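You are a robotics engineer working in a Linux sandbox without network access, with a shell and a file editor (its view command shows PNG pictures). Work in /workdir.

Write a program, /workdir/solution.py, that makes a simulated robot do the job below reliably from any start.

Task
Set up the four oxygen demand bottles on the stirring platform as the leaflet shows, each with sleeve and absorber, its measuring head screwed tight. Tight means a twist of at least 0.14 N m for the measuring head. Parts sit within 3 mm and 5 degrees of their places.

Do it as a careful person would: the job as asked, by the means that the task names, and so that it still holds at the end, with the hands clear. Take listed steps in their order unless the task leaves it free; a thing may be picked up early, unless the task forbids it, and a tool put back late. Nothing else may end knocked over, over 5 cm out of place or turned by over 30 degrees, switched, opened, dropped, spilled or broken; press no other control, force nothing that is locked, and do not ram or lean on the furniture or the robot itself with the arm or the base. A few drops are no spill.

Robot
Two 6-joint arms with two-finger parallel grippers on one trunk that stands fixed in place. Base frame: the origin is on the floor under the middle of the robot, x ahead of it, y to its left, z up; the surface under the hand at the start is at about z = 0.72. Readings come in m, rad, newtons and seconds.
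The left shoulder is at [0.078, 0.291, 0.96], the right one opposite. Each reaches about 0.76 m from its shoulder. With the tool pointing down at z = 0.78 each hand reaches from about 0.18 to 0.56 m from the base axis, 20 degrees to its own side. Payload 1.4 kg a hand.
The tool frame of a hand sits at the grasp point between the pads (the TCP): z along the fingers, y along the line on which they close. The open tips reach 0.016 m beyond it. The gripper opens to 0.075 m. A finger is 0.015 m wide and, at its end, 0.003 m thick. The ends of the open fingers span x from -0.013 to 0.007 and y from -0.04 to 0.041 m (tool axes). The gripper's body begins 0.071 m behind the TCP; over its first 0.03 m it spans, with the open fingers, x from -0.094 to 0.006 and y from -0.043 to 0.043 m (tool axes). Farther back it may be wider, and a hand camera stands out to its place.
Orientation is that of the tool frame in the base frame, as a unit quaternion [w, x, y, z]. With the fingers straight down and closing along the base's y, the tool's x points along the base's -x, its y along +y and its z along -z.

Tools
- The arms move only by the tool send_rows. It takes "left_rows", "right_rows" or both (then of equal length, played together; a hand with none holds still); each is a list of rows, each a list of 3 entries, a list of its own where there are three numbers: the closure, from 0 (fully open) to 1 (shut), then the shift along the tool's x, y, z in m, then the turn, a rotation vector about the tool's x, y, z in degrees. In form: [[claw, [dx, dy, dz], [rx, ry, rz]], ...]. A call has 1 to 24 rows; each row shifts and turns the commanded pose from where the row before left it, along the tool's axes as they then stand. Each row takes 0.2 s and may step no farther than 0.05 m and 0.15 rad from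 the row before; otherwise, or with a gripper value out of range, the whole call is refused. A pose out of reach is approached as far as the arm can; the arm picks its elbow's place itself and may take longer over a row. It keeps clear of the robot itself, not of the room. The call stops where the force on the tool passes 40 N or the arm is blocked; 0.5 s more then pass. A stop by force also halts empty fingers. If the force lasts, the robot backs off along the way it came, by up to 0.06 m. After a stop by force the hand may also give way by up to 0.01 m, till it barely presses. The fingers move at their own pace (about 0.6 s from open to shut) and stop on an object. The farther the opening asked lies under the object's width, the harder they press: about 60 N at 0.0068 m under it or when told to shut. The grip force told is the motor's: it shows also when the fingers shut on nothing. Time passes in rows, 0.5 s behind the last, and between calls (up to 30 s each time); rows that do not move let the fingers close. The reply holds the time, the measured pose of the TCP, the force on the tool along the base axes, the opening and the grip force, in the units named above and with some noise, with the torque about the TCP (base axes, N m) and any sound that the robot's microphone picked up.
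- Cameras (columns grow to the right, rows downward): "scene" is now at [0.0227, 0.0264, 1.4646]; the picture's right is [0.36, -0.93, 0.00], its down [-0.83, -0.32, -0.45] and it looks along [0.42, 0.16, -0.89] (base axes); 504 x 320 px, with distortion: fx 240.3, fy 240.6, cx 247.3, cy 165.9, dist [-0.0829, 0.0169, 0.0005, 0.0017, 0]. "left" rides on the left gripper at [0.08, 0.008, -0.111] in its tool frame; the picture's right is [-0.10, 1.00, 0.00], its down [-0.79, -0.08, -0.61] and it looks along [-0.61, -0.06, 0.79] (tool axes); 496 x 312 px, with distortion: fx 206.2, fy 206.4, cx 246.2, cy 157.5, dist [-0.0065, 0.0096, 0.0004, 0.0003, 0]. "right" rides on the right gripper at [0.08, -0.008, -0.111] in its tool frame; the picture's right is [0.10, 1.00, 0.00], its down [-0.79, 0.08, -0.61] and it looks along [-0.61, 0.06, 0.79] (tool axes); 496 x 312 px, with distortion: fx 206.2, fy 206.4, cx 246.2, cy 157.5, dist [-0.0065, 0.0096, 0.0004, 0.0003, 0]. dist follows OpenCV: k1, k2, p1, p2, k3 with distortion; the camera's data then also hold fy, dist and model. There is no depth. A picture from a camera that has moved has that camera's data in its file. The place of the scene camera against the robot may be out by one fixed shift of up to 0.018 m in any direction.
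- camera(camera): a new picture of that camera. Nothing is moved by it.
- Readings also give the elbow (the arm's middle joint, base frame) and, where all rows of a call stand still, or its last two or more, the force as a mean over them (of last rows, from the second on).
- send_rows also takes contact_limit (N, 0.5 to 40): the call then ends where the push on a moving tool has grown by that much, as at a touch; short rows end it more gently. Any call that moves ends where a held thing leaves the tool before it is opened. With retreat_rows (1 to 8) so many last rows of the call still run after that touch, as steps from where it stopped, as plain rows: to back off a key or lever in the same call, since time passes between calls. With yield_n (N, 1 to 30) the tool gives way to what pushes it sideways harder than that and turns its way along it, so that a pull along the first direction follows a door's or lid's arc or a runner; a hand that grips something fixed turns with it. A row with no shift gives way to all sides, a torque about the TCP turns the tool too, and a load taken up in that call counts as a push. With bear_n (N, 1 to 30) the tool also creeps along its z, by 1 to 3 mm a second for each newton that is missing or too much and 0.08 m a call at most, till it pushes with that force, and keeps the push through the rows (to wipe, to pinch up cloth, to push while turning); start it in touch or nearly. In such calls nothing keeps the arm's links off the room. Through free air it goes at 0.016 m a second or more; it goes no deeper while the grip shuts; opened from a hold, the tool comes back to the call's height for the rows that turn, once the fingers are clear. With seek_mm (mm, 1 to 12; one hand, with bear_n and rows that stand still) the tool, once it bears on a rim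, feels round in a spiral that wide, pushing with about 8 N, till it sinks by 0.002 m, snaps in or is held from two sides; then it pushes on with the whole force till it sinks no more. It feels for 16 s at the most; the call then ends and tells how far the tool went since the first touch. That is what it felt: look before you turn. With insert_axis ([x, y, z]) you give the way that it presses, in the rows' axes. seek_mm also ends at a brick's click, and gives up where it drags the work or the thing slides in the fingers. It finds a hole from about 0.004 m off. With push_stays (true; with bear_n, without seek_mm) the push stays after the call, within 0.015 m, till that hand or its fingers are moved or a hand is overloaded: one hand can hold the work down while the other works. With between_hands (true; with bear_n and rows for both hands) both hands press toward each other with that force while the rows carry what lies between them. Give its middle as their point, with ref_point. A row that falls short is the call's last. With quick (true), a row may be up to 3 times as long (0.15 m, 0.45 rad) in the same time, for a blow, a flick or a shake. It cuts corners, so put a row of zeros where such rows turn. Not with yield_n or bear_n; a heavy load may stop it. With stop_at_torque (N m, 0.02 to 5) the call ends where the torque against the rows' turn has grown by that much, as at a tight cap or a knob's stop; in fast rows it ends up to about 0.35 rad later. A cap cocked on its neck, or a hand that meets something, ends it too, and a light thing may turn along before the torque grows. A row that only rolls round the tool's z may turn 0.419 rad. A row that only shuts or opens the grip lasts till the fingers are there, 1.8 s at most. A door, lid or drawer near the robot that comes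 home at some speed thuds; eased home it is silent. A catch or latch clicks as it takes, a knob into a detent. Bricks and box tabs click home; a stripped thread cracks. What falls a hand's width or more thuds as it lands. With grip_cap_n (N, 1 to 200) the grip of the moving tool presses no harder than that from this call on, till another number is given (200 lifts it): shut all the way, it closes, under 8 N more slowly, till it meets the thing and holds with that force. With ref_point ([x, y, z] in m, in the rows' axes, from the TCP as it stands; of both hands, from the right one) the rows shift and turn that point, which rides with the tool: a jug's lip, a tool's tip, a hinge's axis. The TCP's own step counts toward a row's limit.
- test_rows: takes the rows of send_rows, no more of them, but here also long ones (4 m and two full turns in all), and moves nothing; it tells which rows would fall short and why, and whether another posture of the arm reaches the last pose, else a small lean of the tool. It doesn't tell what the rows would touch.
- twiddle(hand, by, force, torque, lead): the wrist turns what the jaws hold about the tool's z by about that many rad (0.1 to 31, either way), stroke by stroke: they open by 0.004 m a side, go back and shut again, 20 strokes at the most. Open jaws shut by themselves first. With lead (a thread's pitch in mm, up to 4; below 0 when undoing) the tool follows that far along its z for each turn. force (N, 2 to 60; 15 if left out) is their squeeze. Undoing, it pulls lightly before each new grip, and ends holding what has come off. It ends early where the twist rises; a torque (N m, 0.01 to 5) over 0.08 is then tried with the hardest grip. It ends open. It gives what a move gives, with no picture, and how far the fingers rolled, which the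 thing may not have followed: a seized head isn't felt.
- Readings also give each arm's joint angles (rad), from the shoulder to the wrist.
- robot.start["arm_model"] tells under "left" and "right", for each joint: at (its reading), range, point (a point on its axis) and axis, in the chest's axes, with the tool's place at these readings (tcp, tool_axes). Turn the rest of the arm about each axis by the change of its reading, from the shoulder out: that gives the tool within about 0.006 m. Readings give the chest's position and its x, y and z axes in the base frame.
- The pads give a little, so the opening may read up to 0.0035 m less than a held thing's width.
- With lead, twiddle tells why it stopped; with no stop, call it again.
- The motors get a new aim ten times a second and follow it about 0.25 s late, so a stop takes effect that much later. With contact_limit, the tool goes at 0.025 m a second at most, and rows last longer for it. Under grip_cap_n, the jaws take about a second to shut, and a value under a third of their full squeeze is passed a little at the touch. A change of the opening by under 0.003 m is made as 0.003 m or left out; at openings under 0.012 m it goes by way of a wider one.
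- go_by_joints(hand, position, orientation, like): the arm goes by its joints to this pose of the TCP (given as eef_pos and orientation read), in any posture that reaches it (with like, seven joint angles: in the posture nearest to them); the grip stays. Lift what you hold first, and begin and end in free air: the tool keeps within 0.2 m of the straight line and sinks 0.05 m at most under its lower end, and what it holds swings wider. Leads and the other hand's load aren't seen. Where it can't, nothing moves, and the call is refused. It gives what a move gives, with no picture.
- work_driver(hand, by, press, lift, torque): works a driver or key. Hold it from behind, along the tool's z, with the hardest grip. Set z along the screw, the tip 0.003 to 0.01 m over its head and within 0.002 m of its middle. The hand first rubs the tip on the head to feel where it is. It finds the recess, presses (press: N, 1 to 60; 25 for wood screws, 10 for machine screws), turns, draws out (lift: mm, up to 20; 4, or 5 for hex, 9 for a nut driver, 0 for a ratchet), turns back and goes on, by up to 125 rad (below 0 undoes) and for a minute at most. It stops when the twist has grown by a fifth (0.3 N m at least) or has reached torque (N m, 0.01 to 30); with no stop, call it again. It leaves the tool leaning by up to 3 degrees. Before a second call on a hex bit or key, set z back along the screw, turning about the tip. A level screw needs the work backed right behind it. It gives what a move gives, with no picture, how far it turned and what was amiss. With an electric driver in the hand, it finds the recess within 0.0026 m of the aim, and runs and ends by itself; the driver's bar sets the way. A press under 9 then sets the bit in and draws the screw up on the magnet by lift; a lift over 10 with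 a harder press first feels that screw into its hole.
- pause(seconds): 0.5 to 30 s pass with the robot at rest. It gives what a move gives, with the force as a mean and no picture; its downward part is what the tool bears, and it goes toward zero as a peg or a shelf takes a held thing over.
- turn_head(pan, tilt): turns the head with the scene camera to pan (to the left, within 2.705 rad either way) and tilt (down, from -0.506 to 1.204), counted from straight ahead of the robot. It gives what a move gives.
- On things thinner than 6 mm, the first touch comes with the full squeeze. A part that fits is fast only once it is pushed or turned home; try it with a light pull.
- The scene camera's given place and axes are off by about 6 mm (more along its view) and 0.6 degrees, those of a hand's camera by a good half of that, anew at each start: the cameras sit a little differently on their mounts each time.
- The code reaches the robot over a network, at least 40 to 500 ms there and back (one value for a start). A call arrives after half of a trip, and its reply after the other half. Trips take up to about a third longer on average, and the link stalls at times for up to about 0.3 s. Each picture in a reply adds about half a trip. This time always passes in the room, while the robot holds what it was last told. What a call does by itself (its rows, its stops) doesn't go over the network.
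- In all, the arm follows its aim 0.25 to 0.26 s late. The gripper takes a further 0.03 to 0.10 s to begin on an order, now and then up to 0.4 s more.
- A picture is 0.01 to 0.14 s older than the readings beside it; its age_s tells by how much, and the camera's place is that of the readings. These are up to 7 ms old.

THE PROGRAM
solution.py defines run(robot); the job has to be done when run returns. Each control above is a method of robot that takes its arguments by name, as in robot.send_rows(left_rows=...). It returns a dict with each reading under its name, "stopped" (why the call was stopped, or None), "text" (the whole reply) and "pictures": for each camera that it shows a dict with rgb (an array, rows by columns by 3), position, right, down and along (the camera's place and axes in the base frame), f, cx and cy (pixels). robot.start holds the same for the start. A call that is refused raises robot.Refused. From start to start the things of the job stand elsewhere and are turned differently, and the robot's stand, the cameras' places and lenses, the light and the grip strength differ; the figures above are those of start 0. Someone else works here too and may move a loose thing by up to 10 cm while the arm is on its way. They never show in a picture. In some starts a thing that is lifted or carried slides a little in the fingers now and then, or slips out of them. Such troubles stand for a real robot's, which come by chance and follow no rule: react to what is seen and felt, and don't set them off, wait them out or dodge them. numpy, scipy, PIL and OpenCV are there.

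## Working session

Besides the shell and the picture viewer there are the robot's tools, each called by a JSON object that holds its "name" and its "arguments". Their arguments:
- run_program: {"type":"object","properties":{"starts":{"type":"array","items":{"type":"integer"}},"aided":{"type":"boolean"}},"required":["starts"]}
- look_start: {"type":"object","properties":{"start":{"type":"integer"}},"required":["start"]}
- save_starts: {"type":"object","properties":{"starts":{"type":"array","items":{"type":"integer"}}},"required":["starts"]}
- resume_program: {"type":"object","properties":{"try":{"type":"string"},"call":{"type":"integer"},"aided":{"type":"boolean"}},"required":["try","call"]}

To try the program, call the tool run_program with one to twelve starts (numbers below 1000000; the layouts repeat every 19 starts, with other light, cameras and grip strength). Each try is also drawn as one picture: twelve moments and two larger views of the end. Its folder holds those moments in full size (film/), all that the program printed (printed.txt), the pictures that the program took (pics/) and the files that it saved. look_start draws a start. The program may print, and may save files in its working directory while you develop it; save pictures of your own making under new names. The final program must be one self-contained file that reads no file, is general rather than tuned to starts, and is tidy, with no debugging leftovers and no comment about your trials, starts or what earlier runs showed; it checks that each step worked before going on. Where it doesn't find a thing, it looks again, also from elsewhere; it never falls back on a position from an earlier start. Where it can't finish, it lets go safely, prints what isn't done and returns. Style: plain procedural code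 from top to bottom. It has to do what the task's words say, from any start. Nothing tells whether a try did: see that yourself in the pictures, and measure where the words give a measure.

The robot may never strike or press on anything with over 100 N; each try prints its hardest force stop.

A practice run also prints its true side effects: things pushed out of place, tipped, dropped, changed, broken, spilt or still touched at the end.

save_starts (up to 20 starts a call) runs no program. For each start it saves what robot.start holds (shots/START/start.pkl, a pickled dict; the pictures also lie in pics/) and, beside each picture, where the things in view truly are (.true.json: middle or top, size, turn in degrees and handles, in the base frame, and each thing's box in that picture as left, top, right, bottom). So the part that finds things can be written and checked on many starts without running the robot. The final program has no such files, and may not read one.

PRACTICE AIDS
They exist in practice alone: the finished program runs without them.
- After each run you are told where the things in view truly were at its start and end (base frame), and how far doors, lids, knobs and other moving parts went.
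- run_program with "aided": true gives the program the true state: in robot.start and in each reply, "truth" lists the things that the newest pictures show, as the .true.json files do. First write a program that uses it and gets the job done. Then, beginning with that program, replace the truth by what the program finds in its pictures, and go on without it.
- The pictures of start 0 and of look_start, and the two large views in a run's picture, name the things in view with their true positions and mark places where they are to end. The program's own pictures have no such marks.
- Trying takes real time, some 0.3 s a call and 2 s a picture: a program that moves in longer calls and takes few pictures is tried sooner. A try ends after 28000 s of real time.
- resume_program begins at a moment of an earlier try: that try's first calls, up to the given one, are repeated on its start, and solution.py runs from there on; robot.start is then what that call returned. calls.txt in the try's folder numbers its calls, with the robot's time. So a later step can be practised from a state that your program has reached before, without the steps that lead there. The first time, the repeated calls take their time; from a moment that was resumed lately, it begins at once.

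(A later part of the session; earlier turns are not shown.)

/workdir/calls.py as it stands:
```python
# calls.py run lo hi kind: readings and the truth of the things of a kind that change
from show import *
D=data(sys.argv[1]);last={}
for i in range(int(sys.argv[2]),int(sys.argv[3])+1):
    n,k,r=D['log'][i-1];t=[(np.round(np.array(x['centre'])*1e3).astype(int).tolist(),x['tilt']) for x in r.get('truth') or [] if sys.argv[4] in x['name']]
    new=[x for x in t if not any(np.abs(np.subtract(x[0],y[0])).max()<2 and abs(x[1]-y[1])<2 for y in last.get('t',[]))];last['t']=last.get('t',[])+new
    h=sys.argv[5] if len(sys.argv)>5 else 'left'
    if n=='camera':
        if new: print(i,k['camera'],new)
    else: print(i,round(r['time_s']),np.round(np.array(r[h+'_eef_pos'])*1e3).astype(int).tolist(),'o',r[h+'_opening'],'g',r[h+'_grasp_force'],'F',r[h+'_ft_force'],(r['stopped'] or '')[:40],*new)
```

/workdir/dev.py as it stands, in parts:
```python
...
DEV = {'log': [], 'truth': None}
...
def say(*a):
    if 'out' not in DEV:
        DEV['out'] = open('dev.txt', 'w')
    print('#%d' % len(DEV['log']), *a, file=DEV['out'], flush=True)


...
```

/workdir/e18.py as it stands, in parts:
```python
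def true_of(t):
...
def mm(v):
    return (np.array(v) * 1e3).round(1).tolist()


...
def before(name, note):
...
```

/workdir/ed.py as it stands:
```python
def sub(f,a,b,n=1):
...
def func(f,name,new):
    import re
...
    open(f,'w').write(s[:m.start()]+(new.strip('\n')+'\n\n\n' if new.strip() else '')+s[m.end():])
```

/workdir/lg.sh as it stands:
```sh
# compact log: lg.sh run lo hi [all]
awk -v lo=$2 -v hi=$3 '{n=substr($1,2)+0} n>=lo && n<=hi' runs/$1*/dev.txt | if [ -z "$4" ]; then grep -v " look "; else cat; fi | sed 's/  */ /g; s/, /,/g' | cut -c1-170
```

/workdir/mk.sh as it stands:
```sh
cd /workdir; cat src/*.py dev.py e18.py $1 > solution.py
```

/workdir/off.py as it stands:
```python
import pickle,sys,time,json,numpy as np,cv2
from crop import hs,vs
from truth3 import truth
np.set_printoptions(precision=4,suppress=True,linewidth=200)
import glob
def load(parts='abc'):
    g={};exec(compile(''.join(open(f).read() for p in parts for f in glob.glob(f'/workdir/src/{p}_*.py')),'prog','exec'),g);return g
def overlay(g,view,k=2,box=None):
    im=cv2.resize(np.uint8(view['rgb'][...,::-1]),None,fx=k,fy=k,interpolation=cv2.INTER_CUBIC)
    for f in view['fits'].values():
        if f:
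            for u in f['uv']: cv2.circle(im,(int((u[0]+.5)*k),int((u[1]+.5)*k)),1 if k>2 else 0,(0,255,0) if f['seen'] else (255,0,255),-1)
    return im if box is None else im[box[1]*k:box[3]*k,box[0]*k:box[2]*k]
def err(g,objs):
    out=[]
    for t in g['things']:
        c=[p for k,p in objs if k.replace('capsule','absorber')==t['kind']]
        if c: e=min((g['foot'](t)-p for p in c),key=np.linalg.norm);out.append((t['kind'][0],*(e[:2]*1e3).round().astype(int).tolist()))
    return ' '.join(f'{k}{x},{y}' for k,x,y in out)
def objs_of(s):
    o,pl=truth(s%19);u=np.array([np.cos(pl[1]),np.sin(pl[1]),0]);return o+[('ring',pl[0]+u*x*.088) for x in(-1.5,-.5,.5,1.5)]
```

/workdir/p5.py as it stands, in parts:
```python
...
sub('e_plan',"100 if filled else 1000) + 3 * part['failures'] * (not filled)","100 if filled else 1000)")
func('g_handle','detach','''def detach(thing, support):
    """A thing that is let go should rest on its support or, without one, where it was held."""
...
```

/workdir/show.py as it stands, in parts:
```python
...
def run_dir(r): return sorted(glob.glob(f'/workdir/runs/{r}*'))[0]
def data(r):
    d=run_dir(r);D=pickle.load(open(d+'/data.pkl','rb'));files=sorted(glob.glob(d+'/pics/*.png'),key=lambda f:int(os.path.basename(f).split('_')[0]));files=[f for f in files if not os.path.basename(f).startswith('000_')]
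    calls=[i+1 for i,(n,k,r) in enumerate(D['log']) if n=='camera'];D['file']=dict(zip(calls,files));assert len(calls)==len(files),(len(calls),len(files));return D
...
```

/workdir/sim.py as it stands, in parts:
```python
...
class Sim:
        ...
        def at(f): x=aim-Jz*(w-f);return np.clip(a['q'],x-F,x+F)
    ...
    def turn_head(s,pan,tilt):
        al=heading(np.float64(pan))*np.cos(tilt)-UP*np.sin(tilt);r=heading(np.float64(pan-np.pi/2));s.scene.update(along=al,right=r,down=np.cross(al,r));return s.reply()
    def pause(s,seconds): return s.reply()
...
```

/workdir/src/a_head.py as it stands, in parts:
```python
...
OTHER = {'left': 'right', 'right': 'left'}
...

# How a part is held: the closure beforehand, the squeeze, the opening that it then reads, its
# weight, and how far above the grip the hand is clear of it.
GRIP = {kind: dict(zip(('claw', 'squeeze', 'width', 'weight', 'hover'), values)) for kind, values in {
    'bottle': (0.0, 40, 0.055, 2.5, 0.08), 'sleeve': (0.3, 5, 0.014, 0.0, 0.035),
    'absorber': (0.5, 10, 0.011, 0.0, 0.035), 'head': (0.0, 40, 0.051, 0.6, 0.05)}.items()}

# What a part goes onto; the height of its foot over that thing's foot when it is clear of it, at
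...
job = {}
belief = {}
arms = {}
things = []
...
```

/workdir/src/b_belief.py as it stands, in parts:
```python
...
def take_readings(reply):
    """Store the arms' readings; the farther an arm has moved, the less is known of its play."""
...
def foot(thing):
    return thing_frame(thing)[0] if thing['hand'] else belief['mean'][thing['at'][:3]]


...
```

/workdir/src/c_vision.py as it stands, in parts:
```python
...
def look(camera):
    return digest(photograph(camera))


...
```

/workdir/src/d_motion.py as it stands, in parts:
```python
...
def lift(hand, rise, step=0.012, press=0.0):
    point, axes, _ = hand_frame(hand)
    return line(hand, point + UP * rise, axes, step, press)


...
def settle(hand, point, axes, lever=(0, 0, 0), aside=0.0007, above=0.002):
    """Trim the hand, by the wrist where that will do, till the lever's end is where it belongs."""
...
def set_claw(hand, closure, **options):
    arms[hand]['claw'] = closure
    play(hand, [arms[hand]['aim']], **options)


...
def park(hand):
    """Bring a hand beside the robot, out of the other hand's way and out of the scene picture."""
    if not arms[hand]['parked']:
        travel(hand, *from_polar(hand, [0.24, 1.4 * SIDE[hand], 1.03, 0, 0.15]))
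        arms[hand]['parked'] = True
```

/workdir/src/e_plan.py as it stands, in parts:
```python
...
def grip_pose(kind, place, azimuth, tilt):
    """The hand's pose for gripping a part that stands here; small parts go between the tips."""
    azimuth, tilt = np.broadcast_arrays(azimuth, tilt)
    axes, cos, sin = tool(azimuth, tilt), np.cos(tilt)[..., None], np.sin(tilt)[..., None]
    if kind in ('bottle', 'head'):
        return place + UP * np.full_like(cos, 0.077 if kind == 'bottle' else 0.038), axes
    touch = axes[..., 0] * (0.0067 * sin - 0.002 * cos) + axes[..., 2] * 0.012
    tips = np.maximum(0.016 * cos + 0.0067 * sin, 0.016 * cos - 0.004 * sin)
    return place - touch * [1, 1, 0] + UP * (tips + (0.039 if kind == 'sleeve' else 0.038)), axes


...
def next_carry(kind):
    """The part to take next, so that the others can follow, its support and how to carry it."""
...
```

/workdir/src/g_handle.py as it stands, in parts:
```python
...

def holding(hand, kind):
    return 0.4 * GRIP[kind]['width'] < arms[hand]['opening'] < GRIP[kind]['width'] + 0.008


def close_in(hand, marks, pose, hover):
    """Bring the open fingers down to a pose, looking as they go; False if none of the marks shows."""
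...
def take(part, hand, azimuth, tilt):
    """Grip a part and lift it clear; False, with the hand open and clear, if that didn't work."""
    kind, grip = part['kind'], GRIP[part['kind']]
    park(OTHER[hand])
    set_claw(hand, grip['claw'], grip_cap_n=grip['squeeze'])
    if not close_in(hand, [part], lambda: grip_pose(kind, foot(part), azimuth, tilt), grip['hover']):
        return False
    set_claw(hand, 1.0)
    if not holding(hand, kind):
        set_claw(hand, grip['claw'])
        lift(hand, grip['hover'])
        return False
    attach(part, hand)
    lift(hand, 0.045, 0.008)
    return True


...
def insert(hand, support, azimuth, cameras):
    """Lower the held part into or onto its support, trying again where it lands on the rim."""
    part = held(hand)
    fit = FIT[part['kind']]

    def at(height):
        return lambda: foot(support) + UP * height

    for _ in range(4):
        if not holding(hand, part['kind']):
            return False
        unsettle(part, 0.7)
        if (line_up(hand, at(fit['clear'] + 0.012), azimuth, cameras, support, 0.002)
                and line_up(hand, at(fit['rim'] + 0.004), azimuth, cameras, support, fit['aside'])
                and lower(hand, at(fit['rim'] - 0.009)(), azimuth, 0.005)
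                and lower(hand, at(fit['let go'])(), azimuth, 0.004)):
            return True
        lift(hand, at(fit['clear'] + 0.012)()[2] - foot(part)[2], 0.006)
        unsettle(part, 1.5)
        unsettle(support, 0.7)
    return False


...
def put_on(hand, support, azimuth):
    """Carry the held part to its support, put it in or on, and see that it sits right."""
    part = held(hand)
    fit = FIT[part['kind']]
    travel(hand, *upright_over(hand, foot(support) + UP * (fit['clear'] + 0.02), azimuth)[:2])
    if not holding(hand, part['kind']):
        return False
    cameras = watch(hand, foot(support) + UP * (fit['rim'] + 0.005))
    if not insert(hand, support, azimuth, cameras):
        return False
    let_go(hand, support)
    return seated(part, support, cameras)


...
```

```bash
cd /workdir; for r in 026_start3 026_start5 026_start8; do echo $r; grep -E "CARRY s|take .* s[0-9]|line_up .* s[0-9]|seated .* s[0-9]|>>" runs/$r/dev.txt | sed 's/  */ /g; s/, /,/g' | cut -c1-150 | head -42; done
```

```text
026_start3
#208 CARRY s8 [ 0.3012 -0.1025 0.72 ] b14 right [25. 55. 26.] 0.1
#224 take True s8 open 0.0124 5.4
#233 line_up True s8 err [0.9,0.0,-1.6] in hand [3.8,0.1,-56.1] [0.1 0.4] open 0.0124 TRUE [0.0,1.0] dz 0.2 tilt 0
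#237 line_up True s8 err [0.5,0.1,-0.5] in hand [3.8,0.1,-55.9] [0.1 0.2] open 0.0124 TRUE [0.0,0.0] dz -0.0 tilt 0
#245 seated True s8 [1.4,0.6,-0.0] [0. 0.] TRUE 0.839 0
#245 CARRY s9 [0.5488 0.46 0.7201] b15 left [ 35. 18. -32.] 0.1
#258 take False s9 open 0.0526 0.1
#260 CARRY s11 [0.426 0.011 0.7199] b15 left [ 30. -22. -32.] 0.2
#277 take True s11 open 0.0122 4.7
#289 line_up True s11 err [-0.2,-1.0,-1.0] in hand [5.2,0.1,-56.2] [0.2 0.9] open 0.0122 TRUE [-1.0,-1.0] dz 0.6 tilt 1
#293 line_up True s11 err [0.1,0.0,0.6] in hand [5.0,0.1,-56.1] [0.2 0.9] open 0.0122 TRUE [-1.0,0.0] dz 0.1 tilt 1
#300 seated True s11 [0.2,0.8,-0.0] [0. 0.] TRUE 0.839 0
#300 CARRY s10 [0.3662 0.0156 0.72 ] b12 left [ 30. -43. -23.] 0.1
#315 take True s10 open 0.0119 9.2
#325 line_up True s10 err [-0.6,-1.5,-1.1] in hand [4.0,0.0,-55.3] [-0. 0.6] open 0.0119 TRUE [-1.0,-2.0] dz -0.1 tilt 1
#334 line_up True s10 err [0.5,-0.9,-1.0] in hand [3.8,0.0,-55.3] [0. 0.8] open 0.0119 TRUE [0.0,-1.0] dz 0.7 tilt 0
#342 seated True s10 [1.3,-0.4,-0.0] [0. 0.] TRUE 0.839 0
#342 CARRY s9 [0.5474 0.4593 0.7202] b13 left [ 20. -6. -14.] 0.7
#349 take False s9 open 0.052 0.0
#351 CARRY s20 [0.57 0.42 0.72] b13 left [ 30. 13. -14.] 0.1
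#355 take False s20 open 0.052 0.1
#357 CARRY s20 [0.5719 0.4144 0.72 ] b13 left [ 25. -19. -14.] 0.7
#361 take False s20 open 0.052 0.1
#363 CARRY s20 [0.5722 0.4146 0.72 ] b13 left [ 25. 45. -14.] 1.2
#367 take False s20 open 0.052 0.0
#369 CARRY s20 [0.5719 0.4143 0.72 ] b13 left [ 50. 5. -14.] 1.7
#373 take False s20 open 0.052 0.0
#375 CARRY s20 [0.5715 0.414 0.72 ] b13 left [ 45. 37. -14.] 2.3
#379 take False s20 open 0.052 0.1
#381 CARRY s20 [0.5714 0.414 0.72 ] b13 left [ 45. -27. -14.] 2.9
#385 take False s20 open 0.052 0.0
#387 CARRY s20 [0.5713 0.4138 0.72 ] b13 left [ 15. 13. -14.] 3.4
#391 take False s20 open 0.052 0.1
026_start5
#179 CARRY s8 [0.3073 0.2021 0.7202] b14 right [35. 56. 39.] 0.1
#193 take True s8 open 0.0123 5.5
#200 line_up True s8 err [-1.1,1.0,-0.5] in hand [3.2,0.2,-55.2] [-0. 0.5] open 0.0123 TRUE [-2.0,1.0] dz 0.3 tilt 1
#208 line_up True s8 err [0.2,-0.3,0.2] in hand [3.1,0.3,-55.0] [0.3 0.5] open 0.0123 TRUE [-1.0,-1.0] dz 0.6 tilt 1
#216 seated True s8 [1.2,-0.5,-0.0] [0. 0.] TRUE 0.839 0
#216 CARRY s9 [0.4339 0.4207 0.7201] b13 left [ 30. 34. -19.] 0.3
#227 take True s9 open 0.016 5.9
#234 line_up True s9 err [-0.0,1.1,0.2] in hand [5.5,-0.0,-54.5] [-0. -0.1] open 0.016 TRUE [-1.0,1.0] dz 0.5 tilt 1
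#246 line_up True s9 err [0.4,-0.5,1.7] in hand [5.8,0.0,-54.5] [-0.1 -0.4] open 0.016 TRUE [-1.0,-1.0] dz -0.1 tilt 0
#248 >> ['stopped in row 4 (left hand): the held thing left the tool; the commanded pose is now the measured one']
#294 CARRY s11 [0.6618 0.4696 0.7199] b13 left [ 40. 16. -51.] 0.7
#307 take True s11 open 0.0118 8.7
#324 line_up True s11 err [0.3,1.0,0.8] in hand [-3.4,-0.0,-53.5] [-0.1 10.6] open 0.0123 TRUE [0.0,1.0] dz -0.7 tilt 1
#336 line_up False s11 err [-0.8,-0.2,1.0] in hand [-3.7,-0.0,-53.2] [-0.1 11.2] open 0.0207 TRUE [-2.0,1.0] dz -2.9 tilt 38
#347 line_up True s11 err [-0.8,1.7,0.7] in hand [-5.5,-0.1,-47.3] [-0. 13.5] open 0.0207 TRUE [-7.0,7.0] dz -8.7 tilt 36
#358 line_up True s11 err [-1.0,0.2,0.1] in hand [-7.0,-0.1,-46.4] [ 0. 14.] open 0.0207 TRUE [-7.0,6.0] dz -7.1 tilt 42
#372 line_up True s11 err [-1.2,0.6,-1.0] in hand [-14.1,-0.3,-44.9] [-0.3 17.6] open 0.0207 TRUE [-3.0,3.0] dz -6.9 tilt 38
#396 line_up False s11 err [1.4,-3.0,-3.7] in hand [-14.3,-0.3,-44.7] [-0.4 17.8] open 0.021 TRUE [-7.0,6.0] dz -2.5 tilt 66
#402 line_up False s11 err [-2.9,5.7,-1.0] in hand [-14.3,-0.3,-44.7] [-0.4 17.8] open 0.0207 TRUE [-10.0,13.0] dz -1.7 tilt 66
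#412 line_up False s11 err [-2.6,-2.3,35.0] in hand [-14.3,-0.3,-44.7] [-0.4 17.8] open 0.0207 TRUE dz -2.9 tilt 67
#459 CARRY s11 [0.6644 0.4746 0.6998] b13 left [45. 16. 5.] 1.5
#464 take False s11 open 0.0529 0.1
#503 CARRY s11 [0.6647 0.4748 0.6991] b13 left [ 45. -16. 5.] 2.2
#508 take False s11 open 0.0529 0.1
#547 CARRY s10 [0.5965 0.3345 0.7195] b13 left [ 20. -36. 5.] 1.5
#563 take True s10 open 0.0123 5.6
#575 line_up True s10 err [0.8,-1.1,0.4] in hand [4.1,-0.3,-56.5] [-0.5 0.2] open 0.0123 TRUE [0.0,-1.0] dz 0.0 tilt 1
#599 line_up False s10 err [0.9,1.2,0.1] in hand [-2.5,-0.2,-55.0] [-0.3 8.1] open 0.0207 TRUE [-10.0,-1.0] dz 11.3 tilt 74
#603 line_up False s10 err [10.0,0.9,0.8] in hand [-2.5,-0.2,-55.0] [-0.3 8.1] open 0.0207 TRUE [-10.0,-2.0] dz 11.6 tilt 74
#608 line_up False s10 err [0.7,0.7,0.8] in hand [-2.6,-0.2,-55.0] [-0.3 8.1] open 0.0207 TRUE [-20.0,-1.0] dz 11.8 tilt 75
#615 line_up False s10 err [-2.1,-0.2,-1.2] in hand [-2.6,-0.2,-55.0] [-0.3 8.1] open 0.0207 TRUE [-22.0,-2.0] dz 11.8 tilt 74
#632 line_up False s10 err [-15.3,11.0,42.9] in hand [-22.4,-0.2,-45.7] [-0.6 25.8] open 0.0207 TRUE dz 4.5 tilt 74
#679 CARRY s20 [0.5824 0.3196 0.72 ] b13 left [ 15. -38. -43.] 2.1
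#683 take False s20 open 0.0526 0.0
#721 CARRY s11 [0.6644 0.4749 0.6986] b13 left [45. 48. 5.] 3.2
#726 take False s11 open 0.0526 0.1
#765 CARRY s20 [0.5844 0.3133 0.7204] b13 left [ 15. 65. -44.] 3.0
#769 take False s20 open 0.0526 0.1
#807 CARRY s20 [0.5841 0.3129 0.7204] b13 left [ 15. -63. -44.] 3.6
#812 take False s20 open 0.0526 0.1
#851 CARRY s20 [0.5843 0.3126 0.7204] b13 left [40. 73. 12.] 4.2
#856 take False s20 open 0.0526 0.0
026_start8
#191 CARRY s8 [0.2802 0.4419 0.7203] b14 left [ 20. 65. -37.] 0.3
#206 take True s8 open 0.0124 6.0
#220 line_up True s8 err [0.2,-0.4,-0.7] in hand [2.2,0.0,-56.3] [0.1 0.5] open 0.0124 TRUE [-2.0,0.0] dz -0.5 tilt 1
#226 line_up True s8 err [-0.5,-0.3,-1.5] in hand [2.1,0.1,-56.4] [0.1 0.6] open 0.0124 TRUE [-3.0,0.0] dz 0.3 tilt 1
#233 seated True s8 [0.7,-0.8,-0.0] [0. 0.] TRUE 0.839 0
#233 CARRY s9 [0.3639 0.2267 0.7202] b12 right [40. 76. 51.] 0.2
#249 take True s9 open 0.0122 8.8
#262 line_up True s9 err [-0.7,0.8,-0.8] in hand [5.5,-0.1,-55.8] [-0.1 0.3] open 0.0122 TRUE [-1.0,1.0] dz 0.4 tilt 0
#270 line_up True s9 err [-0.7,0.3,-1.0] in hand [5.4,-0.2,-55.7] [-0.2 0.4] open 0.0122 TRUE [-1.0,1.0] dz -0.3 tilt 1
#277 seated True s9 [-0.1,-0.1,-0.0] [0. 0.] TRUE 0.839 0
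#277 CARRY s10 [0.3582 0.2863 0.7202] b13 left [ 20. -3. -17.] 0.1
#293 take True s10 open 0.0124 4.5
#307 line_up True s10 err [0.0,0.5,1.1] in hand [1.4,-0.1,-56.2] [-0.3 0.2] open 0.0124 TRUE [0.0,0.0] dz 0.3 tilt 0
#315 line_up True s10 err [0.1,-0.8,-0.1] in hand [1.4,-0.1,-56.1] [-0.3 0. ] open 0.0124 TRUE [0.0,-1.0] dz 0.5 tilt 0
#322 seated True s10 [0.4,0.2,-0.0] [0. 0.] TRUE 0.839 0
#322 CARRY s15 [0.1903 0.321 0.7201] b11 left [-25. 1. 90.] 2.9
#335 take True s15 open 0.017 4.4
#345 line_up True s15 err [0.8,0.1,0.6] in hand [-2.1,0.2,-52.5] [-0.4 1.1] open 0.017 TRUE [0.0,0.0] dz 0.1 tilt 1
#352 line_up True s15 err [-0.5,0.6,-1.4] in hand [-2.1,0.3,-52.1] [-0.6 0.9] open 0.017 TRUE [-1.0,0.0] dz 0.0 tilt 0
#360 seated True s15 [1.3,-0.4,-0.0] [0. 0.] TRUE 0.839 0
```

```bash
cd /workdir; python3 calls.py 026_start3 248 260 sleeve left; python3 - <<'E'
import pickle
D=pickle.load(open('runs/026_start3/data.pkl','rb'))
for i in (255,256): print(i, D['log'][i-1][1], D['log'][i-1][2]['text'][:900])
print([x for x in D['log'][250][2].get('truth') or D['log'][251][2].get('truth') if 'sleeve' in x['name']][:1])
E
```

```text
248 394 [493, 3, 917] o 0.0538 g 0.0 F [-4.4, 1.5, 0.5]  ([363, 16, 743], 0) ([545, 458, 743], 0) ([422, 10, 743], 0) ([520, -77, 862], 0)
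249 400 [343, 392, 915] o 0.0538 g 0.0 F [-2.0, -2.1, -1.2] 
250 403 [544, 457, 810] o 0.0538 g 0.0 F [-1.4, -1.1, 1.1] 
252 405 [542, 457, 810] o 0.0538 g 0.0 F [-2.0, -0.5, 0.0] 
253 406 [540, 457, 777] o 0.0538 g 0.2 F [-0.8, 0.0, 1.4] 
255 407 [540, 457, 776] o 0.0538 g 0.1 F [-0.5, 0.0, 1.5] 
256 412 [539, 457, 774] o 0.0 g 15.6 F [-2.3, 0.1, 1.0]  ([578, 429, 733], 81)
257 413 [539, 457, 774] o 0.0526 g 0.0 F [-2.2, -1.7, 2.4] 
258 414 [537, 458, 803] o 0.0526 g 0.1 F [-4.4, -2.0, -1.5] 
259 419 [94, 533, 1026] o 0.0526 g 0.1 F [1.1, 1.1, 0.0] 
255 {} time_s: 407.4
left_eef_pos: [0.5404, 0.4569, 0.7758]
left_orientation: [0.289, -0.126, 0.946, 0.074]
left_ft_force: [-0.5, 0.0, 1.5]
left_wrist_torque: [-0.08, 0.04, -0.02]
left_opening: 0.0538
left_grasp_force: 0.1
left_joint angles: [-0.295, 0.768, 0.0, 1.689, 0.079, 1.62, -0.047]
left_elbow: [0.255, 0.3593, 1.1501]
right_eef_pos: [0.1028, -0.5245, 1.0294]
right_orientation: [0.041, 0.649, 0.758, -0.045]
right_ft_force: [1.1, -1.7, 1.4]
right_wrist_torque: [0.06, -0.01, 0.02]
right_opening: 0.0526
right_grasp_force: 0.0
right_joint angles: [-1.375, -0.089, 0.0, 1.7, 1.412, 1.59, 0.04]
right_elbow: [0.0591, -0.2961, 1.223]
left joints allow a turn about the tool's z of: [1.92, -2.094]
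chest position: [-0.0001, -0.0001, 0.96]
chest axes: [[1.0, 0.0, 0.0], [0.0, 1.0, 0.0], [0.0, 0.0, 1.0]]
head pan, tilt: [0.199, 1.03]
256 {} time_s: 411.5
left_eef_pos: [0.5392, 0.4569, 0.7735]
left_orientation: [0.288, -0.126, 0.946, 0.076]
left_ft_force: [-2.3, 0.1, 1.0]
left_mean force: [-1.29, -0.13, 1.2]
left_wrist_torque: [0.02, 0.01, 0.0]
left_opening: 0.0
left_grasp_force: 15.6
left_joint angles: [-0.295, 0.771, 0.0, 1.691, 0.077, 1.625, -0.047]
left_elbow: [0.2551, 0.359, 1.149]
right_eef_pos: [0.1028, -0.5244, 1.0293]
right_orientation: [0.041, 0.649, 0.758, -0.045]
right_ft_force: [0.0, -1.6, 1.8]
right_mean force: [0.83, -1.52, 0.9]
right_wrist_torque: [0.01, 0.01, 0.03]
right_opening: 0.0526
right_grasp_force: 0.0
right_joint angles: [-1.375, -0.091, 0.0, 1.7, 1.412, 1.59, 0.04]
right_elbow: [0.0591, -0.2961, 1.223]
left joints allow a turn about the tool's z of: [1.92, -2.094]
chest position: [-0.0001, -0.0001, 0.96]
chest axes: [[1.0, 0.0, 0.0], [0.0, 1.0, 0.0], [0.0, 0.0, 1.0]]
head pan, tilt: [0.199, 1.03]
[{'name': 'rubber sleeve', 'centre': [0.363, 0.016, 0.743], 'size': [0.03, 0.029, 0.046], 'yaw': -117.0, 'tilt': 0, 'foot_top_z': [0.72, 0.766]}]
```

```bash
cd /workdir; cat e19.py; echo ------; cat e20.py; echo -----; cat show.py; echo ----; cat crop2.py; cat ed.py
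```

```text
def dev_main(robot):
    wake_up(robot)
    R = np.radians
    rng = np.random.default_rng(1)
    out = {}
    for hand, polar in (('left', (0.42, -0.3, 0.98, 0, 0.5)), ('right', (0.3, 0.2, 0.98, 0.3, 0.3))):
        park(OTHER[hand])
        travel(hand, *from_polar(hand, polar))
        arm = arms[hand]
        home = arm['aim'].copy()
        rec = lambda key: out.setdefault((hand, key), []).append(np.degrees([arm['aim'] - home, arm['q'] - home]))
        for j in range(6):
            for k in list(range(1, 13)) + list(range(11, -7, -1)) + list(range(-5, 1)):
                play(hand, [home + np.eye(6)[j] * R(0.15) * k])
                rec(('stair', j))
        for trial in range(14):
            target = home + R(rng.uniform(-0.5, 0.5, 6))
            play(hand, [target + R(a) * np.array([0.7, 1.3, 1.1, 1, 1, 1]) * np.array([1, 1, -1, 1, 1, 1]) for a in (1.2, -1.0, 0.8, -0.6, 0.4, -0.2, 0, 0)])
            rec('dither')
        for trial in range(14):
            target = home + R(rng.uniform(-0.5, 0.5, 6))
            back = R([1.0, -2.0, -2.0, 2.0, 1.5, 1.5])
            play(hand, [target + back * a for a in (1, 1, 0.5, 0)])
            rec('again')
            play(hand, [target] * 3)
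            rec('again+')
        for trial in range(14):
            target = home + R(rng.uniform(-0.5, 0.5, 6))
            back = R([1.0, -2.0, -2.0, 2.0, 1.5, 1.5])
            play(hand, [target + back * a for a in (1, 1, 0.8, 0.6, 0.4, 0.2, 0)])
            rec('slow')
            play(hand, [target] * 3)
            rec('slow+')
    pickle.dump(out, open('out.pkl', 'wb'))
------


def dev_main(robot):
    robot = robot.robot
    wake_up(robot)
    rng = np.random.default_rng(1)
    out = []
    for hand in SIDE:
        park(OTHER[hand])
        travel(hand, *from_polar(hand, (0.33, 0, 0.98, 0, 0.2)))
        n = 0
        while n < (600 if hand == 'left' else 200):
            polar = np.array([rng.uniform(0.08, 0.42), rng.uniform(-1.5, 1.0) * SIDE[hand], rng.uniform(0.765, 0.92), rng.uniform(-1.8, 1.8), rng.uniform(-0.45, 1.3)])
            point, axes = from_polar(hand, polar)
            gap = box_gap(*arm_balls(hand, point, axes, 0.05), BODY)
            if joint_margin(inverse(hand, point, axes)) < 0.03 or not -0.005 < gap < 0.06 or point[0] < 0.17:
                continue
            n += 1
            safe = polar + [0.12, 0, 0.1, 0, 0]
            path = [forward(hand, arms[hand]['aim'])[:2], from_polar(hand, safe), (point + UP * 0.05, axes), (point, axes)]
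            rows = [[0.3, ((e - s) @ a).tolist(), Rotation.from_matrix(a.T @ b).as_rotvec(degrees=True).tolist()] for (s, a), (e, b) in zip(path, path[1:])]
            try:
                text = robot.test_rows(**{hand + '_rows': rows})['text']
            except robot.Refused as e:
                text = 'REFUSED ' + str(e)
            out.append((hand, polar, text))
    pickle.dump(out, open('out.pkl', 'wb'))
-----
from off import *
import os
def run_dir(r): return sorted(glob.glob(f'/workdir/runs/{r}*'))[0]
def data(r):
    d=run_dir(r);D=pickle.load(open(d+'/data.pkl','rb'));files=sorted(glob.glob(d+'/pics/*.png'),key=lambda f:int(os.path.basename(f).split('_')[0]));files=[f for f in files if not os.path.basename(f).startswith('000_')]
    calls=[i+1 for i,(n,k,r) in enumerate(D['log']) if n=='camera'];D['file']=dict(zip(calls,files));assert len(calls)==len(files),(len(calls),len(files));return D
def pic(D,n,k=2,box=None,dots=True):
    im=cv2.imread(D['file'][n]);im=(255*(im/255.)**.75).astype(np.uint8);im=cv2.resize(im,None,fx=k,fy=k,interpolation=cv2.INTER_CUBIC)
    for name,f in D['fits'].get(n,{}).items() if dots else []:
        c=(0,255,0) if f['seen'] else (255,0,255)
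        for u in f['uv']: cv2.circle(im,(int((u[0]+.5)*k),int((u[1]+.5)*k)),1 if k>2 else 0,c,-1)
        u=f['uv'][f['uv'][:,1].argmin()]*k;cv2.putText(im,f"{name} {f.get('score',0)*100:.0f}",(int(u[0])-25,int(u[1])-4),0,.38,(0,255,255),1)
    if box: im=im[int(box[1]*k):int(box[3]*k),int(box[0]*k):int(box[2]*k)].copy()
    cv2.putText(im,str(n),(3,14),0,.5,(0,0,255),2);return im
if __name__=='__main__':
    a=sys.argv[1:];D=data(a[0]);k=float(os.environ.get('K',1.5));box=eval(os.environ.get('B','None'));c=int(os.environ.get('C',2));ims=[pic(D,int(n),k,box,not os.environ.get('N')) for n in a[1:]]
    cv2.imwrite('/workdir/v/x.png',vs([hs(ims[i:i+c]) for i in range(0,len(ims),c)]))
----
# crop2.py run:call:tag[:half] ... -> crops without and with the fit
from show import *
ims=[];cache={}
for a in sys.argv[1:]:
    r,n,t,*w=a.split(':');n=int(n);D=cache.setdefault(r,None) or data(r);cache[r]=D
    if os.environ.get('S'): D['fits']=pickle.load(open(run_dir(r)+'/fits2.pkl','rb'))
    f=D['fits'][n].get(t);uv=f['uv'] if f else np.array([[248,156.]]);c=(uv.min(0)+uv.max(0))/2;w=float(w[0]) if w else max(np.ptp(uv,axis=0).max()*.62,22);k=100/w
    def cut(d):
        im=cv2.imread(D['file'][n]);im=(255*(im/255.)**.75).astype(np.uint8)
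        im=cv2.warpAffine(im,np.array([[k,0,100-k*c[0]],[0,k,100-k*c[1]]]),(200,200),flags=cv2.INTER_CUBIC)
        if d:
            for name,g in D['fits'][n].items():
                for u in (g['uv']-c)*k+100: cv2.circle(im,(int(u[0]+.5),int(u[1]+.5)),1 if name==t else 0,(0,255,0) if g['seen'] else (255,0,255),-1)
            if f: cv2.putText(im,f"s{f.get('score',0)*100:.0f} sh{f['share']*100:.0f} !{f['surprise']:.0f}",(3,14),0,.45,(0,255,255),1)
        else: cv2.putText(im,f'{n} {t}',(3,14),0,.5,(0,0,255),1)
        return im
    ims.append(vs([cut(0),cut(1)]))
cv2.imwrite('v/x.png',vs([hs(ims[i:i+6]) for i in range(0,len(ims),6)]))
def sub(f,a,b,n=1):
    f='/workdir/src/'+f.replace('.py','')+'.py';s=open(f).read();assert s.count(a)>=1,('missing',a[:60]);assert n!=1 or s.count(a)==1,('multi',a[:60]);open(f,'w').write(s.replace(a,b))
def func(f,name,new):
    import re
    f='/workdir/src/'+f.replace('.py','')+'.py';s=open(f).read();m=re.search(r'^def '+name+r'\(.*?(?=^def |^# -----|\Z)',s,re.S|re.M);assert m,name
    open(f,'w').write(s[:m.start()]+(new.strip('\n')+'\n\n\n' if new.strip() else '')+s[m.end():])
```

```bash
cd /workdir; cat > res.py <<'E'


def restore(robot, run, call):
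    S = pickle.loads(pickle.load(open('/workdir/runs/%s/data.pkl' % run, 'rb'))['marks'][call])
    belief.update(S['belief']); arms.update(S['arms']); things[:] = S['things']; job.update(S['job'], robot=robot)
    job['overview'] = S['overview']
    DEV['n'] = max(int(t['tag'][1:]) for t in things)
    take_readings(robot.start)
E
cat res.py > e21.py; cat >> e21.py <<'E'


def dev_main(robot):
    restore(robot, '026_start3', 208)
    part, support, carry = next_carry('sleeve')
    hand = carry['hand']
    park(OTHER[hand])
    set_claw(hand, 0.3, grip_cap_n=200)
    pose = lambda: grip_pose('sleeve', foot(part), carry['take'], carry['tilt'])
    close_in(hand, [part], pose, 0.035)
    arm = arms[hand]
    def note(s):
        look(hand); t = true_of(part)
        print(s, arm['opening'], arm['squeeze'], mm(t['centre']), t['size'][:2], t['tilt'])
    for w in (22, 21, 20, 19, 18, 17, 16, 15):
        set_claw(hand, 1 - w / 75); note(w)
        set_claw(hand, 0.6)
    for cap in (1, 2, 3):
        settle(hand, *pose())
        set_claw(hand, 1.0, grip_cap_n=cap); note('cap%d' % cap)
        set_claw(hand, 0.6)
E
sh mk.sh e21.py; grep -n "^208\|^209" runs/026_start3/calls.txt | cut -c1-150; head -3 runs/026_start3/calls.txt | cut -c1-200
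```

```text
208:208 322.5 s camera
209:209 329.0 s send_rows
1 1.5 s go_by_joints
2 1.6 s camera
3 3.7 s go_by_joints
```

{"name": "resume_program", "arguments": {"try": "026_start3", "call": 208, "aided": true}}

```text
start 3: the program ran to its end; ended at 382 s after 49 calls; force stops 0; side effects: none; picture: runs/027_start3/film.png
truly, at the start (base frame, m): stirring platform middle [0.521, 0.054, 0.741], turned -91.0 degrees; oxygen demand bottle middle [0.694, 0.385, 0.782], turned -129.0 degrees; rubber sleeve middle [0.363, 0.016, 0.743], turned -117.0 degrees; absorber capsule middle [0.4, -0.059, 0.752], turned -109.0 degrees; oxygen demand bottle middle [0.476, 0.333, 0.782], turned 84.0 degrees; rubber sleeve middle [0.545, 0.458, 0.743], turned -144.0 degrees; absorber capsule middle [0.386, -0.099, 0.752], turned -109.0 degrees; oxygen demand bottle middle [0.46, 0.432, 0.782], turned 119.0 degrees; rubber sleeve middle [0.422, 0.01, 0.743], turned 90.0 degrees; absorber capsule middle [0.372, -0.138, 0.752], turned -109.0 degrees; oxygen demand bottle middle [0.66, 0.127, 0.782], turned 75.0 degrees; rubber sleeve middle [0.298, -0.102, 0.743], turned 77.0 degrees; absorber capsule middle [0.359, -0.178, 0.752], turned -109.0 degrees; measuring head middle [0.396, -0.297, 0.747], turned 153.0 degrees; measuring head middle [0.542, -0.209, 0.747], turned 75.0 degrees; measuring head middle [0.716, -0.278, 0.747], turned 68.0 degrees
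truly, at the end (base frame, m): stirring platform middle [0.521, 0.054, 0.741], turned -91.0 degrees; oxygen demand bottle middle [0.521, 0.01, 0.81], turned 175.0 degrees; rubber sleeve middle [0.363, 0.016, 0.743], turned -117.0 degrees; absorber capsule middle [0.4, -0.059, 0.752], turned -109.0 degrees; oxygen demand bottle middle [0.524, 0.186, 0.81], turned 26.0 degrees; rubber sleeve middle [0.545, 0.458, 0.743], turned -144.0 degrees; absorber capsule middle [0.386, -0.099, 0.752], turned -109.0 degrees; oxygen demand bottle middle [0.522, 0.098, 0.81], turned 61.0 degrees; rubber sleeve middle [0.422, 0.01, 0.743], turned 90.0 degrees; absorber capsule middle [0.372, -0.138, 0.752], turned -109.0 degrees; oxygen demand bottle middle [0.519, -0.078, 0.81], turned 52.0 degrees; rubber sleeve middle [0.299, -0.102, 0.743], turned 78.0 degrees; absorber capsule middle [0.359, -0.178, 0.752], turned -109.0 degrees; measuring head middle [0.598, -0.383, 0.747], turned 13.0 degrees; measuring head middle [0.542, -0.209, 0.747], turned 75.0 degrees; measuring head middle [0.716, -0.278, 0.747], turned 68.0 degrees
22 0.0221 0.2 [298.0, -102.0, 743.0] [0.03, 0.029] 1
21 0.0212 0.8 [299.0, -102.0, 743.0] [0.03, 0.029] 1
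20 0.0203 0.4 [299.0, -102.0, 743.0] [0.03, 0.029] 1
19 0.0193 0.2 [299.0, -102.0, 743.0] [0.03, 0.029] 1
18 0.0154 1.0 [299.0, -102.0, 743.0] [0.03, 0.029] 2
17 0.0155 2.1 [300.0, -102.0, 743.0] [0.03, 0.029] 1
16 0.0158 1.7 [300.0, -102.0, 743.0] [0.03, 0.029] 1
15 0.0152 2.2 [300.0, -102.0, 743.0] [0.03, 0.029] 1
cap1 0.0175 1.2 [299.0, -102.0, 743.0] [0.03, 0.029] 0
cap2 0.012 6.1 [299.0, -102.0, 743.0] [0.03, 0.029] 0
cap3 0.0132 3.5 [299.0, -102.0, 743.0] [0.03, 0.029] 0
calls 49 cpu 3
```

```bash
cd /workdir; cat > t31.py <<'E'
from show import *
for r in sys.argv[1:]:
    D=pickle.load(open(run_dir(r)+'/data.pkl','rb'));last=None;out=[]
    for i,(n,k,x) in enumerate(D['log']):
        if n=='camera': continue
        if last:
            for h in ('left','right'):
                if last[h+'_opening']-x[h+'_opening']>0.008 and x[h+'_grasp_force']>1:
                    d=(np.array(x[h+'_eef_pos'])-last[h+'_eef_pos'])*1e3
                    out.append((round(x[h+'_opening']*1e3),round(np.hypot(*d[:2]),1),round(d[2],1)))
        last=x
    print(r,[o for o in out if o[0]<30])
E
python3 t31.py 026_start3 026_start5 026_start8 | sed 's/np.float64//g'
```

```text
026_start3 [(12, (0.1), (0.1)), (0, (1.2), (-2.3)), (12, (1.3), (-0.3)), (12, (0.9), (0.2))]
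026_start5 [(12, (2.0), (0.6)), (16, (0.9), (-0.9)), (12, (0.6), (-0.3)), (12, (0.4), (0.0))]
026_start8 [(12, (1.3), (0.9)), (12, (1.4), (-0.2)), (12, (2.1), (0.6)), (17, (0.9), (0.5)), (11, (0.8), (-0.3)), (11, (0.1), (0.2)), (11, (1.1), (-0.4)), (11, (0.2), (-0.1))]
```

```bash
cd /workdir; sh lg.sh 026_start8 50 100 all | cut -c1-140; python3 calls.py 026_start8 1 100 bottle left | grep -E "\(\[" | cut -c1-200 | head -20
```

```text
#51 look left ok r2 r3 h4 h6 h7 b14*
#52 look right ok R0 r1 r2 r3 h4 s8 s9 s10 b11 b12 b14* s15 a16 a17 a18
#54 look left ok r2 r3 h4 h6 h7 b14*
#55 look right ok R0 r1 r2 r3 h4 s8 s9 s10 b11 b12 b14* s15 a16 a17 a18
#55 line_up True b14 err [0.2,0.7,1.1] in hand [-5.6,0.1,-75.6] [0.1 0.4] open 0.0552 TRUE dz -0.9 tilt 1
#58 look left ok r2 r3 h4 h6 h7 b14*
#59 look right ok R0 r1 r2 r3 h4 s8 s9 s10 b11 b12 b14* s15 a16 a17 a18
#59 line_up True b14 err [0.2,-0.1,-0.6] in hand [-5.9,0.2,-75.3] [0.1 0.4] open 0.0552 TRUE dz -1.3 tilt 1
#60 lower True [-0.2,0.3,-0.5]
#61 lower True [0.3,-1.0,2.6]
#65 look left ok r3 h4 h6 h7 b14
#66 look right ok R0 r1 r2 r3 h4 s8 s9 s10 b11 b12 b13 b14 s15 a16 a17 a18
#66 seated True b14 [0.4,0.9,0.0] [0. 0.] TRUE 0.748 0
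#66 CARRY b11 [0.3487 0.392 0.7201] r2 left [ 25. 18. -60.] 0.3
#72 look left ok r0 r1 s9 s10 b11 b12 b13
#75 look left ok r0 r1 s8 s9 s10 B11
#76 close_in False left b11 [-0.9,-0.8,78.4]
#76 take False b11 open 0.075 0.1
#76 RECOVER b11
#78 look scene ok r0 r1 r2 r3 h4 h5 h6 h7 s8 s9 s10 b11 b12 b13 b14 S15 a16 a17 a18 a19
#78 CARRY b12 [0.4666 0.4678 0.7198] r2 left [ 35. -2. -60.] 0.3
#81 look left ok r0 b12 b13
#85 look left ok r0 b12 b13
#87 close_in True left b12 [0.0,-0.6,-0.3]
#89 take True b12 open 0.055 36.0
#96 look left ok r2 r3 h4 h5 h6 h7 b12* b14 a19
#97 look right ok r0 R1 r2 r3 s8 s9 s10 b11 b12* b13 b14 s15
#97 line_up True b12 err [0.7,1.6,0.2] in hand [0.0,-0.2,-76.7] [-0.1 0.3] open 0.0544 TRUE dz -0.0 tilt 1
1 1 [101, 541, 1029] o 0.075 g 0.1 F [0.7, 2.3, 1.4]  ([619, 537, 782], 0) ([278, 601, 782], 0) ([462, 464, 782], 0) ([343, 387, 782], 0)
43 69 [280, 622, 846] o 0.0552 g 32.2 F [-0.2, -0.4, -4.7]  ([279, 603, 826], 1)
44 74 [497, 81, 973] o 0.0552 g 32.4 F [-2.6, 1.7, -3.3]  ([495, 91, 953], 2)
45 77 [452, -24, 869] o 0.0552 g 32.3 F [0.1, -0.1, -1.3]  ([453, -9, 848], 2)
49 85 [452, -24, 860] o 0.0552 g 32.5 F [0.2, 0.0, -1.0]  ([452, -9, 839], 1)
50 86 [451, -22, 858] o 0.0552 g 32.5 F [-2.2, 1.0, -1.5]  ([451, -8, 837], 1)
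53 87 [453, -23, 858] o 0.0552 g 32.7 F [-1.7, 1.8, -1.6]  ([453, -8, 837], 1)
56 88 [454, -24, 854] o 0.0552 g 32.7 F [-0.2, -0.8, 0.8]  ([455, -10, 833], 1)
57 89 [453, -23, 849] o 0.0552 g 32.1 F [-0.4, -1.0, -0.6]  ([453, -9, 827], 1)
60 91 [453, -23, 836] o 0.0552 g 32.6 F [0.1, -0.8, -0.7]  ([453, -8, 815], 1)
61 92 [453, -24, 832] o 0.0552 g 32.5 F [1.5, -0.4, 0.3]  ([454, -8, 811], 1)
89 135 [462, 469, 845] o 0.055 g 36.0 F [-0.7, -0.6, -6.1]  ([462, 464, 824], 0)
90 140 [460, 72, 869] o 0.0544 g 33.0 F [0.3, -0.7, -0.8]  ([463, 80, 848], 1)
94 149 [459, 72, 860] o 0.0544 g 32.4 F [0.3, 0.9, -0.3]  ([463, 81, 838], 1)
98 151 [459, 73, 852] o 0.0544 g 32.2 F [-2.1, 0.5, -0.2]  ([462, 80, 831], 1)
99 152 [458, 72, 850] o 0.0544 g 32.3 F [-0.1, -0.2, 0.2]  ([461, 79, 829], 1)
```

```bash
cd /workdir; python3 - <<'E'
from ed import *
sub('a_head',"""# How a part is held: the closure beforehand, the squeeze, the opening that it then reads, its
# weight, and how far above the grip the hand is clear of it.
GRIP = {kind: dict(zip(('claw', 'squeeze', 'width', 'weight', 'hover'), values)) for kind, values in {
    'bottle': (0.0, 40, 0.055, 2.5, 0.08), 'sleeve': (0.3, 5, 0.014, 0.0, 0.035),
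    'absorber': (0.5, 10, 0.011, 0.0, 0.035), 'head': (0.0, 40, 0.051, 0.6, 0.05)}.items()}
""","""# How a part is held: the closures before and in the grip, the greatest squeeze, the opening that it
# then reads, its weight, and how far above the grip the hand is clear of it.
GRIP = {kind: dict(zip(('claw', 'shut', 'squeeze', 'width', 'weight', 'hover'), values))
        for kind, values in {'bottle': (0.0, 1.0, 40, 0.055, 2.5, 0.08),
                             'sleeve': (0.3, 0.8, 200, 0.015, 0.0, 0.035),
                             'absorber': (0.5, 1.0, 10, 0.011, 0.0, 0.035),
                             'head': (0.0, 1.0, 40, 0.051, 0.6, 0.05)}.items()}
""")
sub('e_plan',"(0.039 if kind == 'sleeve' else 0.038)","(0.04 if kind == 'sleeve' else 0.038)")
func('g_handle','holding','''
def holding(hand, kind):
    arm, width = arms[hand], GRIP[kind]['width']
    return 0.4 * width < arm['opening'] < width + 0.008 and arm['squeeze'] > 0.5
''')
sub('g_handle',"""    set_claw(hand, 1.0)
    if not holding(hand, kind):""","""    set_claw(hand, grip['shut'])
    if not holding(hand, kind):""")
sub('g_handle',"""    if not insert(hand, support, azimuth, cameras):
        return False
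    let_go""","""    if not insert(hand, support, azimuth, cameras) and holding(hand, part['kind']):
        return False
    let_go""")
sub('g_handle',"""        lift(hand, at(fit['clear'] + 0.012)()[2] - foot(part)[2], 0.006)
""","""        lift(hand, at(fit['clear'] + 0.012)()[2] - foot(part)[2], 0.006)
""")
E
cat >> e18.py <<'E'
before('let_go', lambda hand, support: say('let_go', arms[hand]['opening'], arms[hand]['squeeze']))


def too_many(part, hand):
    DEV['recoveries'] = DEV.get('recoveries', 0) + 1
    if DEV['recoveries'] > DEV.get('most', 3):
        raise SystemError('gave up')


before('recover', too_many)
E
sh mk.sh; time python3 sim.py 3 | tail -5 | cut -c1-200
```

```text
    raise SystemError('gave up')
SystemError: gave up

calls 196 cpu 19
4 0 0 0 {'thing': (0.025, 100), 'body': (0.038, 162), 'table': (0.044, 158), 'arm': (0.038, 92)} 207
real	0m19.737s
user	0m18.683s
sys	0m0.525s
```

```bash
cd /workdir; grep -n "opening\|grasp\|claw" sim.py | cut -c1-260
```

```text
1:"""Offline stand-in: perfect arms, crude pictures, crude grasping."""
31:            r.update({h+'_joint angles':np.insert(a['q'],2,0).round(3).tolist(),h+'_eef_pos':forward(h,a['q'])[0].round(4).tolist(),h+'_opening':a['open'],h+'_grasp_force':40.*any(o['hand']==h for o in s.objs),h+'_wrist_torque':[0,0,a['T']],h+'_ft_force':[0
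```

```bash
cd /workdir; sed -n 14,75p sim.py | cut -c1-330
```

```text
            if o['kind']=='ring': o['p'][2]=0.748
        s.pl=truth(n%19)[1];rng=np.random.default_rng(n)
        extra=json.load(open('/workdir/extra.json')).get(str(n%19),{}) if os.path.exists('/workdir/extra.json') else {}
        for k,p in extra.get('things',[]): s.objs.append({'kind':k,'p':np.array([*p,.72]),'R':np.eye(3),'hand':None,'turn':0})
        for k,y in(('head',-.2),('bottle',.5)):
            while sum(o['kind']==k for o in s.objs)<4:
                p=np.array([rng.uniform(.25,.6),y+rng.uniform(-.15,.15),.72])
                if min(np.linalg.norm((p-o['p'])[:2]) for o in s.objs)>.095: s.objs.append({'kind':k,'p':p,'R':np.eye(3),'hand':None,'turn':0})
        a=s.pl[1]%np.pi;s.leaf=extra.get('leaflet') or [*(s.pl[0]+heading(a-np.pi/2)*.24)[:2],a]
        s.arm={}
        for h in('left','right'):
            q=np.delete(s.start[h+'_joint angles'],2);P,A,_=forward(h,q);pic=s.start['pictures'][h]
            s.arm[h]={'q':q,'cmd':(P,A),'open':.075,'T':0,'mount':((pic['position']-P)@A,A.T@np.array([pic['right'],pic['down'],pic['along']]).T)}
        s.scene=dict(s.start['pictures']['scene']);s.start=dict(s.start,**s.reply());s.start['pictures']={c:s.render(c) for c in('scene','left','right')}
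    def reply(s,text=''):
        s.calls+=1;r={'stopped':None,'text':text,'pictures':{},'time_s':s.t}
        for h,a in s.arm.items():
            r.update({h+'_joint angles':np.insert(a['q'],2,0).round(3).tolist(),h+'_eef_pos':forward(h,a['q'])[0].round(4).tolist(),h+'_opening':a['open'],h+'_grasp_force':40.*any(o['hand']==h for o in s.objs),h+'_wrist_torque':[0,0,a['T']],h+'_ft_force':[0,0,0]})
        return r
    def floor(s,o):
        z=0.72+0.007*(o['kind']=='absorber')
        for b in s.objs:
            d=np.hypot(*(o['p']-b['p'])[:2]);k=(o['kind'],b['kind'])
            S={('bottle','ring'):(0,.004,.014),('sleeve','bottle'):(.091,.004,.125),('absorber','sleeve'):(.004,.0018,.046),('head','bottle'):(.119-min(o['turn'],4*np.pi)/(4*np.pi)*.008,.0035,.128)}.get(k)
            if S and d<.02 and not b['hand']: z=max(z,b['p'][2]+(S[0] if d<S[1] else S[2]))
        return z
    def put(s,h,P,A):
        a=s.arm[h];a['cmd']=(P,A);o=next((o for o in s.objs if o['hand']==h),None);q=inverse(h,P,A)
        w=2.5*(o['kind']=='bottle')+.6*(o['kind']=='head') if o else 0;Jz=forward(h,a['q'])[2][2]/G['STIFFNESS'];F=G['FRICTION']*1.15;aim=q
        def at(f): x=aim-Jz*(w-f);return np.clip(a['q'],x-F,x+F)
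        q=at(0)
        if o:
            z0=s.floor(o);old=o['R'],o['p'];on=o['kind']=='head' and .85<old[1][2]<.8675
            def zf(f): P,A,_=forward(h,at(f));return (P+A@o['rel'][0])[2]
            f=0
            if zf(0)<z0 and old[1][2]>z0-.002:
                lo,hi=0,40
                for _ in range(12): f=(lo+hi)/2;lo,hi=(f,hi) if zf(f)<z0 else (lo,f)
            q=at(f);P,A,_=forward(h,q);o['p'],o['R']=P+A@o['rel'][0],A@o['rel'][1]
            if o['kind']=='bottle' and any(b['kind']=='head' and np.hypot(*(b['p']-old[1])[:2])<.01 for b in s.objs): o['R'],o['p']=old
            if on and (f>0 or o['turn']>.5):
                o['turn']-=Rot.from_matrix(o['R']@old[0].T).as_rotvec()[2];a['T']=float(np.clip((o['turn']-4*np.pi)*16,0,2.5));o['R']=Rot.from_rotvec([0,0,Rot.from_matrix(o['R']).as_rotvec()[2]]).as_matrix()
                if not any(b['hand'] and b['kind']=='bottle' for b in s.objs): o['turn']=min(o['turn'],4*np.pi+.1*(f>18));a['T']=.1
                o['p']=old[1].copy();o['p'][2]=s.floor(o)
        a['q']=q;s.t+=.2
        if s.hook: s.hook(s,h,o)
        P,A,_=forward(h,q);c,r=G['arm_balls'](h,P,A,a['open']);g='left' if h=='right' else 'right'
        far=[b for b in s.objs if not b['hand'] and np.hypot(*(b['p']-P)[:2])>.03]
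        gaps={'thing':G['box_gap'](c,r,[[*b['p'][:2],0,0,0,G['RADIUS'][b['kind']]*(.6 if b['kind']=='bottle' and k else 1),b['p'][2]+(G['HEIGHT'][b['kind']] if k else min(.09,G['HEIGHT'][b['kind']]))] for b in far for k in(0,1)]),'body':G['box_gap'](c,r,G['BODY']),'table':(c[:,2]-r).min()-.72,
              'arm':G['ball_gap'](c,r,*G['arm_balls'](g,*forward(g,s.arm[g]['q'])[:2],s.arm[g]['open']))}
        for k,v in gaps.items(): s.worst[k]=min(s.worst.get(k,(1,0)),(round(float(v),3),s.calls))
    def let_go(s,o):
        o['hand']=None;o['R']=np.eye(3);o['p'][2]=s.floor(o)
    def send_rows(s,left_rows=None,right_rows=None,**kw):
        for h,rows in(('left',left_rows),('right',right_rows)):
            assert rows is None or 1<=len(rows)<=24
            for c,d,w in rows or []:
                a=s.arm[h];assert np.linalg.norm(d)<=.05 and np.linalg.norm(w)<=8.59,(d,w);P,A=a['cmd'];s.put(h,P+A@d,A@Rot.from_rotvec(w,degrees=True).as_matrix())
                P,A,_=forward(h,a['q']);o=next((o for o in s.objs if o['hand']==h),None)
                if c<1:
                    if o: s.let_go(o)
                    a['open']=.075*(1-c);a['T']=0
```

```bash
cd /workdir; sed -i 's/                if c<1:$/                if c<.75:/' sim.py; sed -n 76,82p sim.py | cut -c1-260; time python3 sim.py 3 | tail -3 | cut -c1-200
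```

```text
                elif not o:
                    tip=P+A[:,2]*.014;near=[b for b in s.objs if b['kind']!='ring' and np.hypot(*(b['p']-tip)[:2])<.015 and 0<tip[2]-b['p'][2]<G['HEIGHT'][b['kind']]+.004]
                    if near and a['open']>0:
                        o=max(near,key=lambda b:WIDTH[b['kind']] if b['kind']!='bottle' else 0.001)
                        if o['p'][2]<.74: o['p']=o['p']-A[:,1]*((o['p']-P)@A[:,1])
                        o['hand']=h;o['rel']=((o['p']-P)@A,A.T@o['R']);a['open']=WIDTH[o['kind']]
                    else: a['open']=0.
recover a19 339; recover a18 348; [True, True, False, True]
calls 856 cpu 57
4 4 4 0 {'thing': (0.018, 824), 'body': (0.031, 853), 'table': (0.022, 535), 'arm': (0.018, 532)} 998
real	0m57.653s
user	0m56.693s
sys	0m0.865s
```

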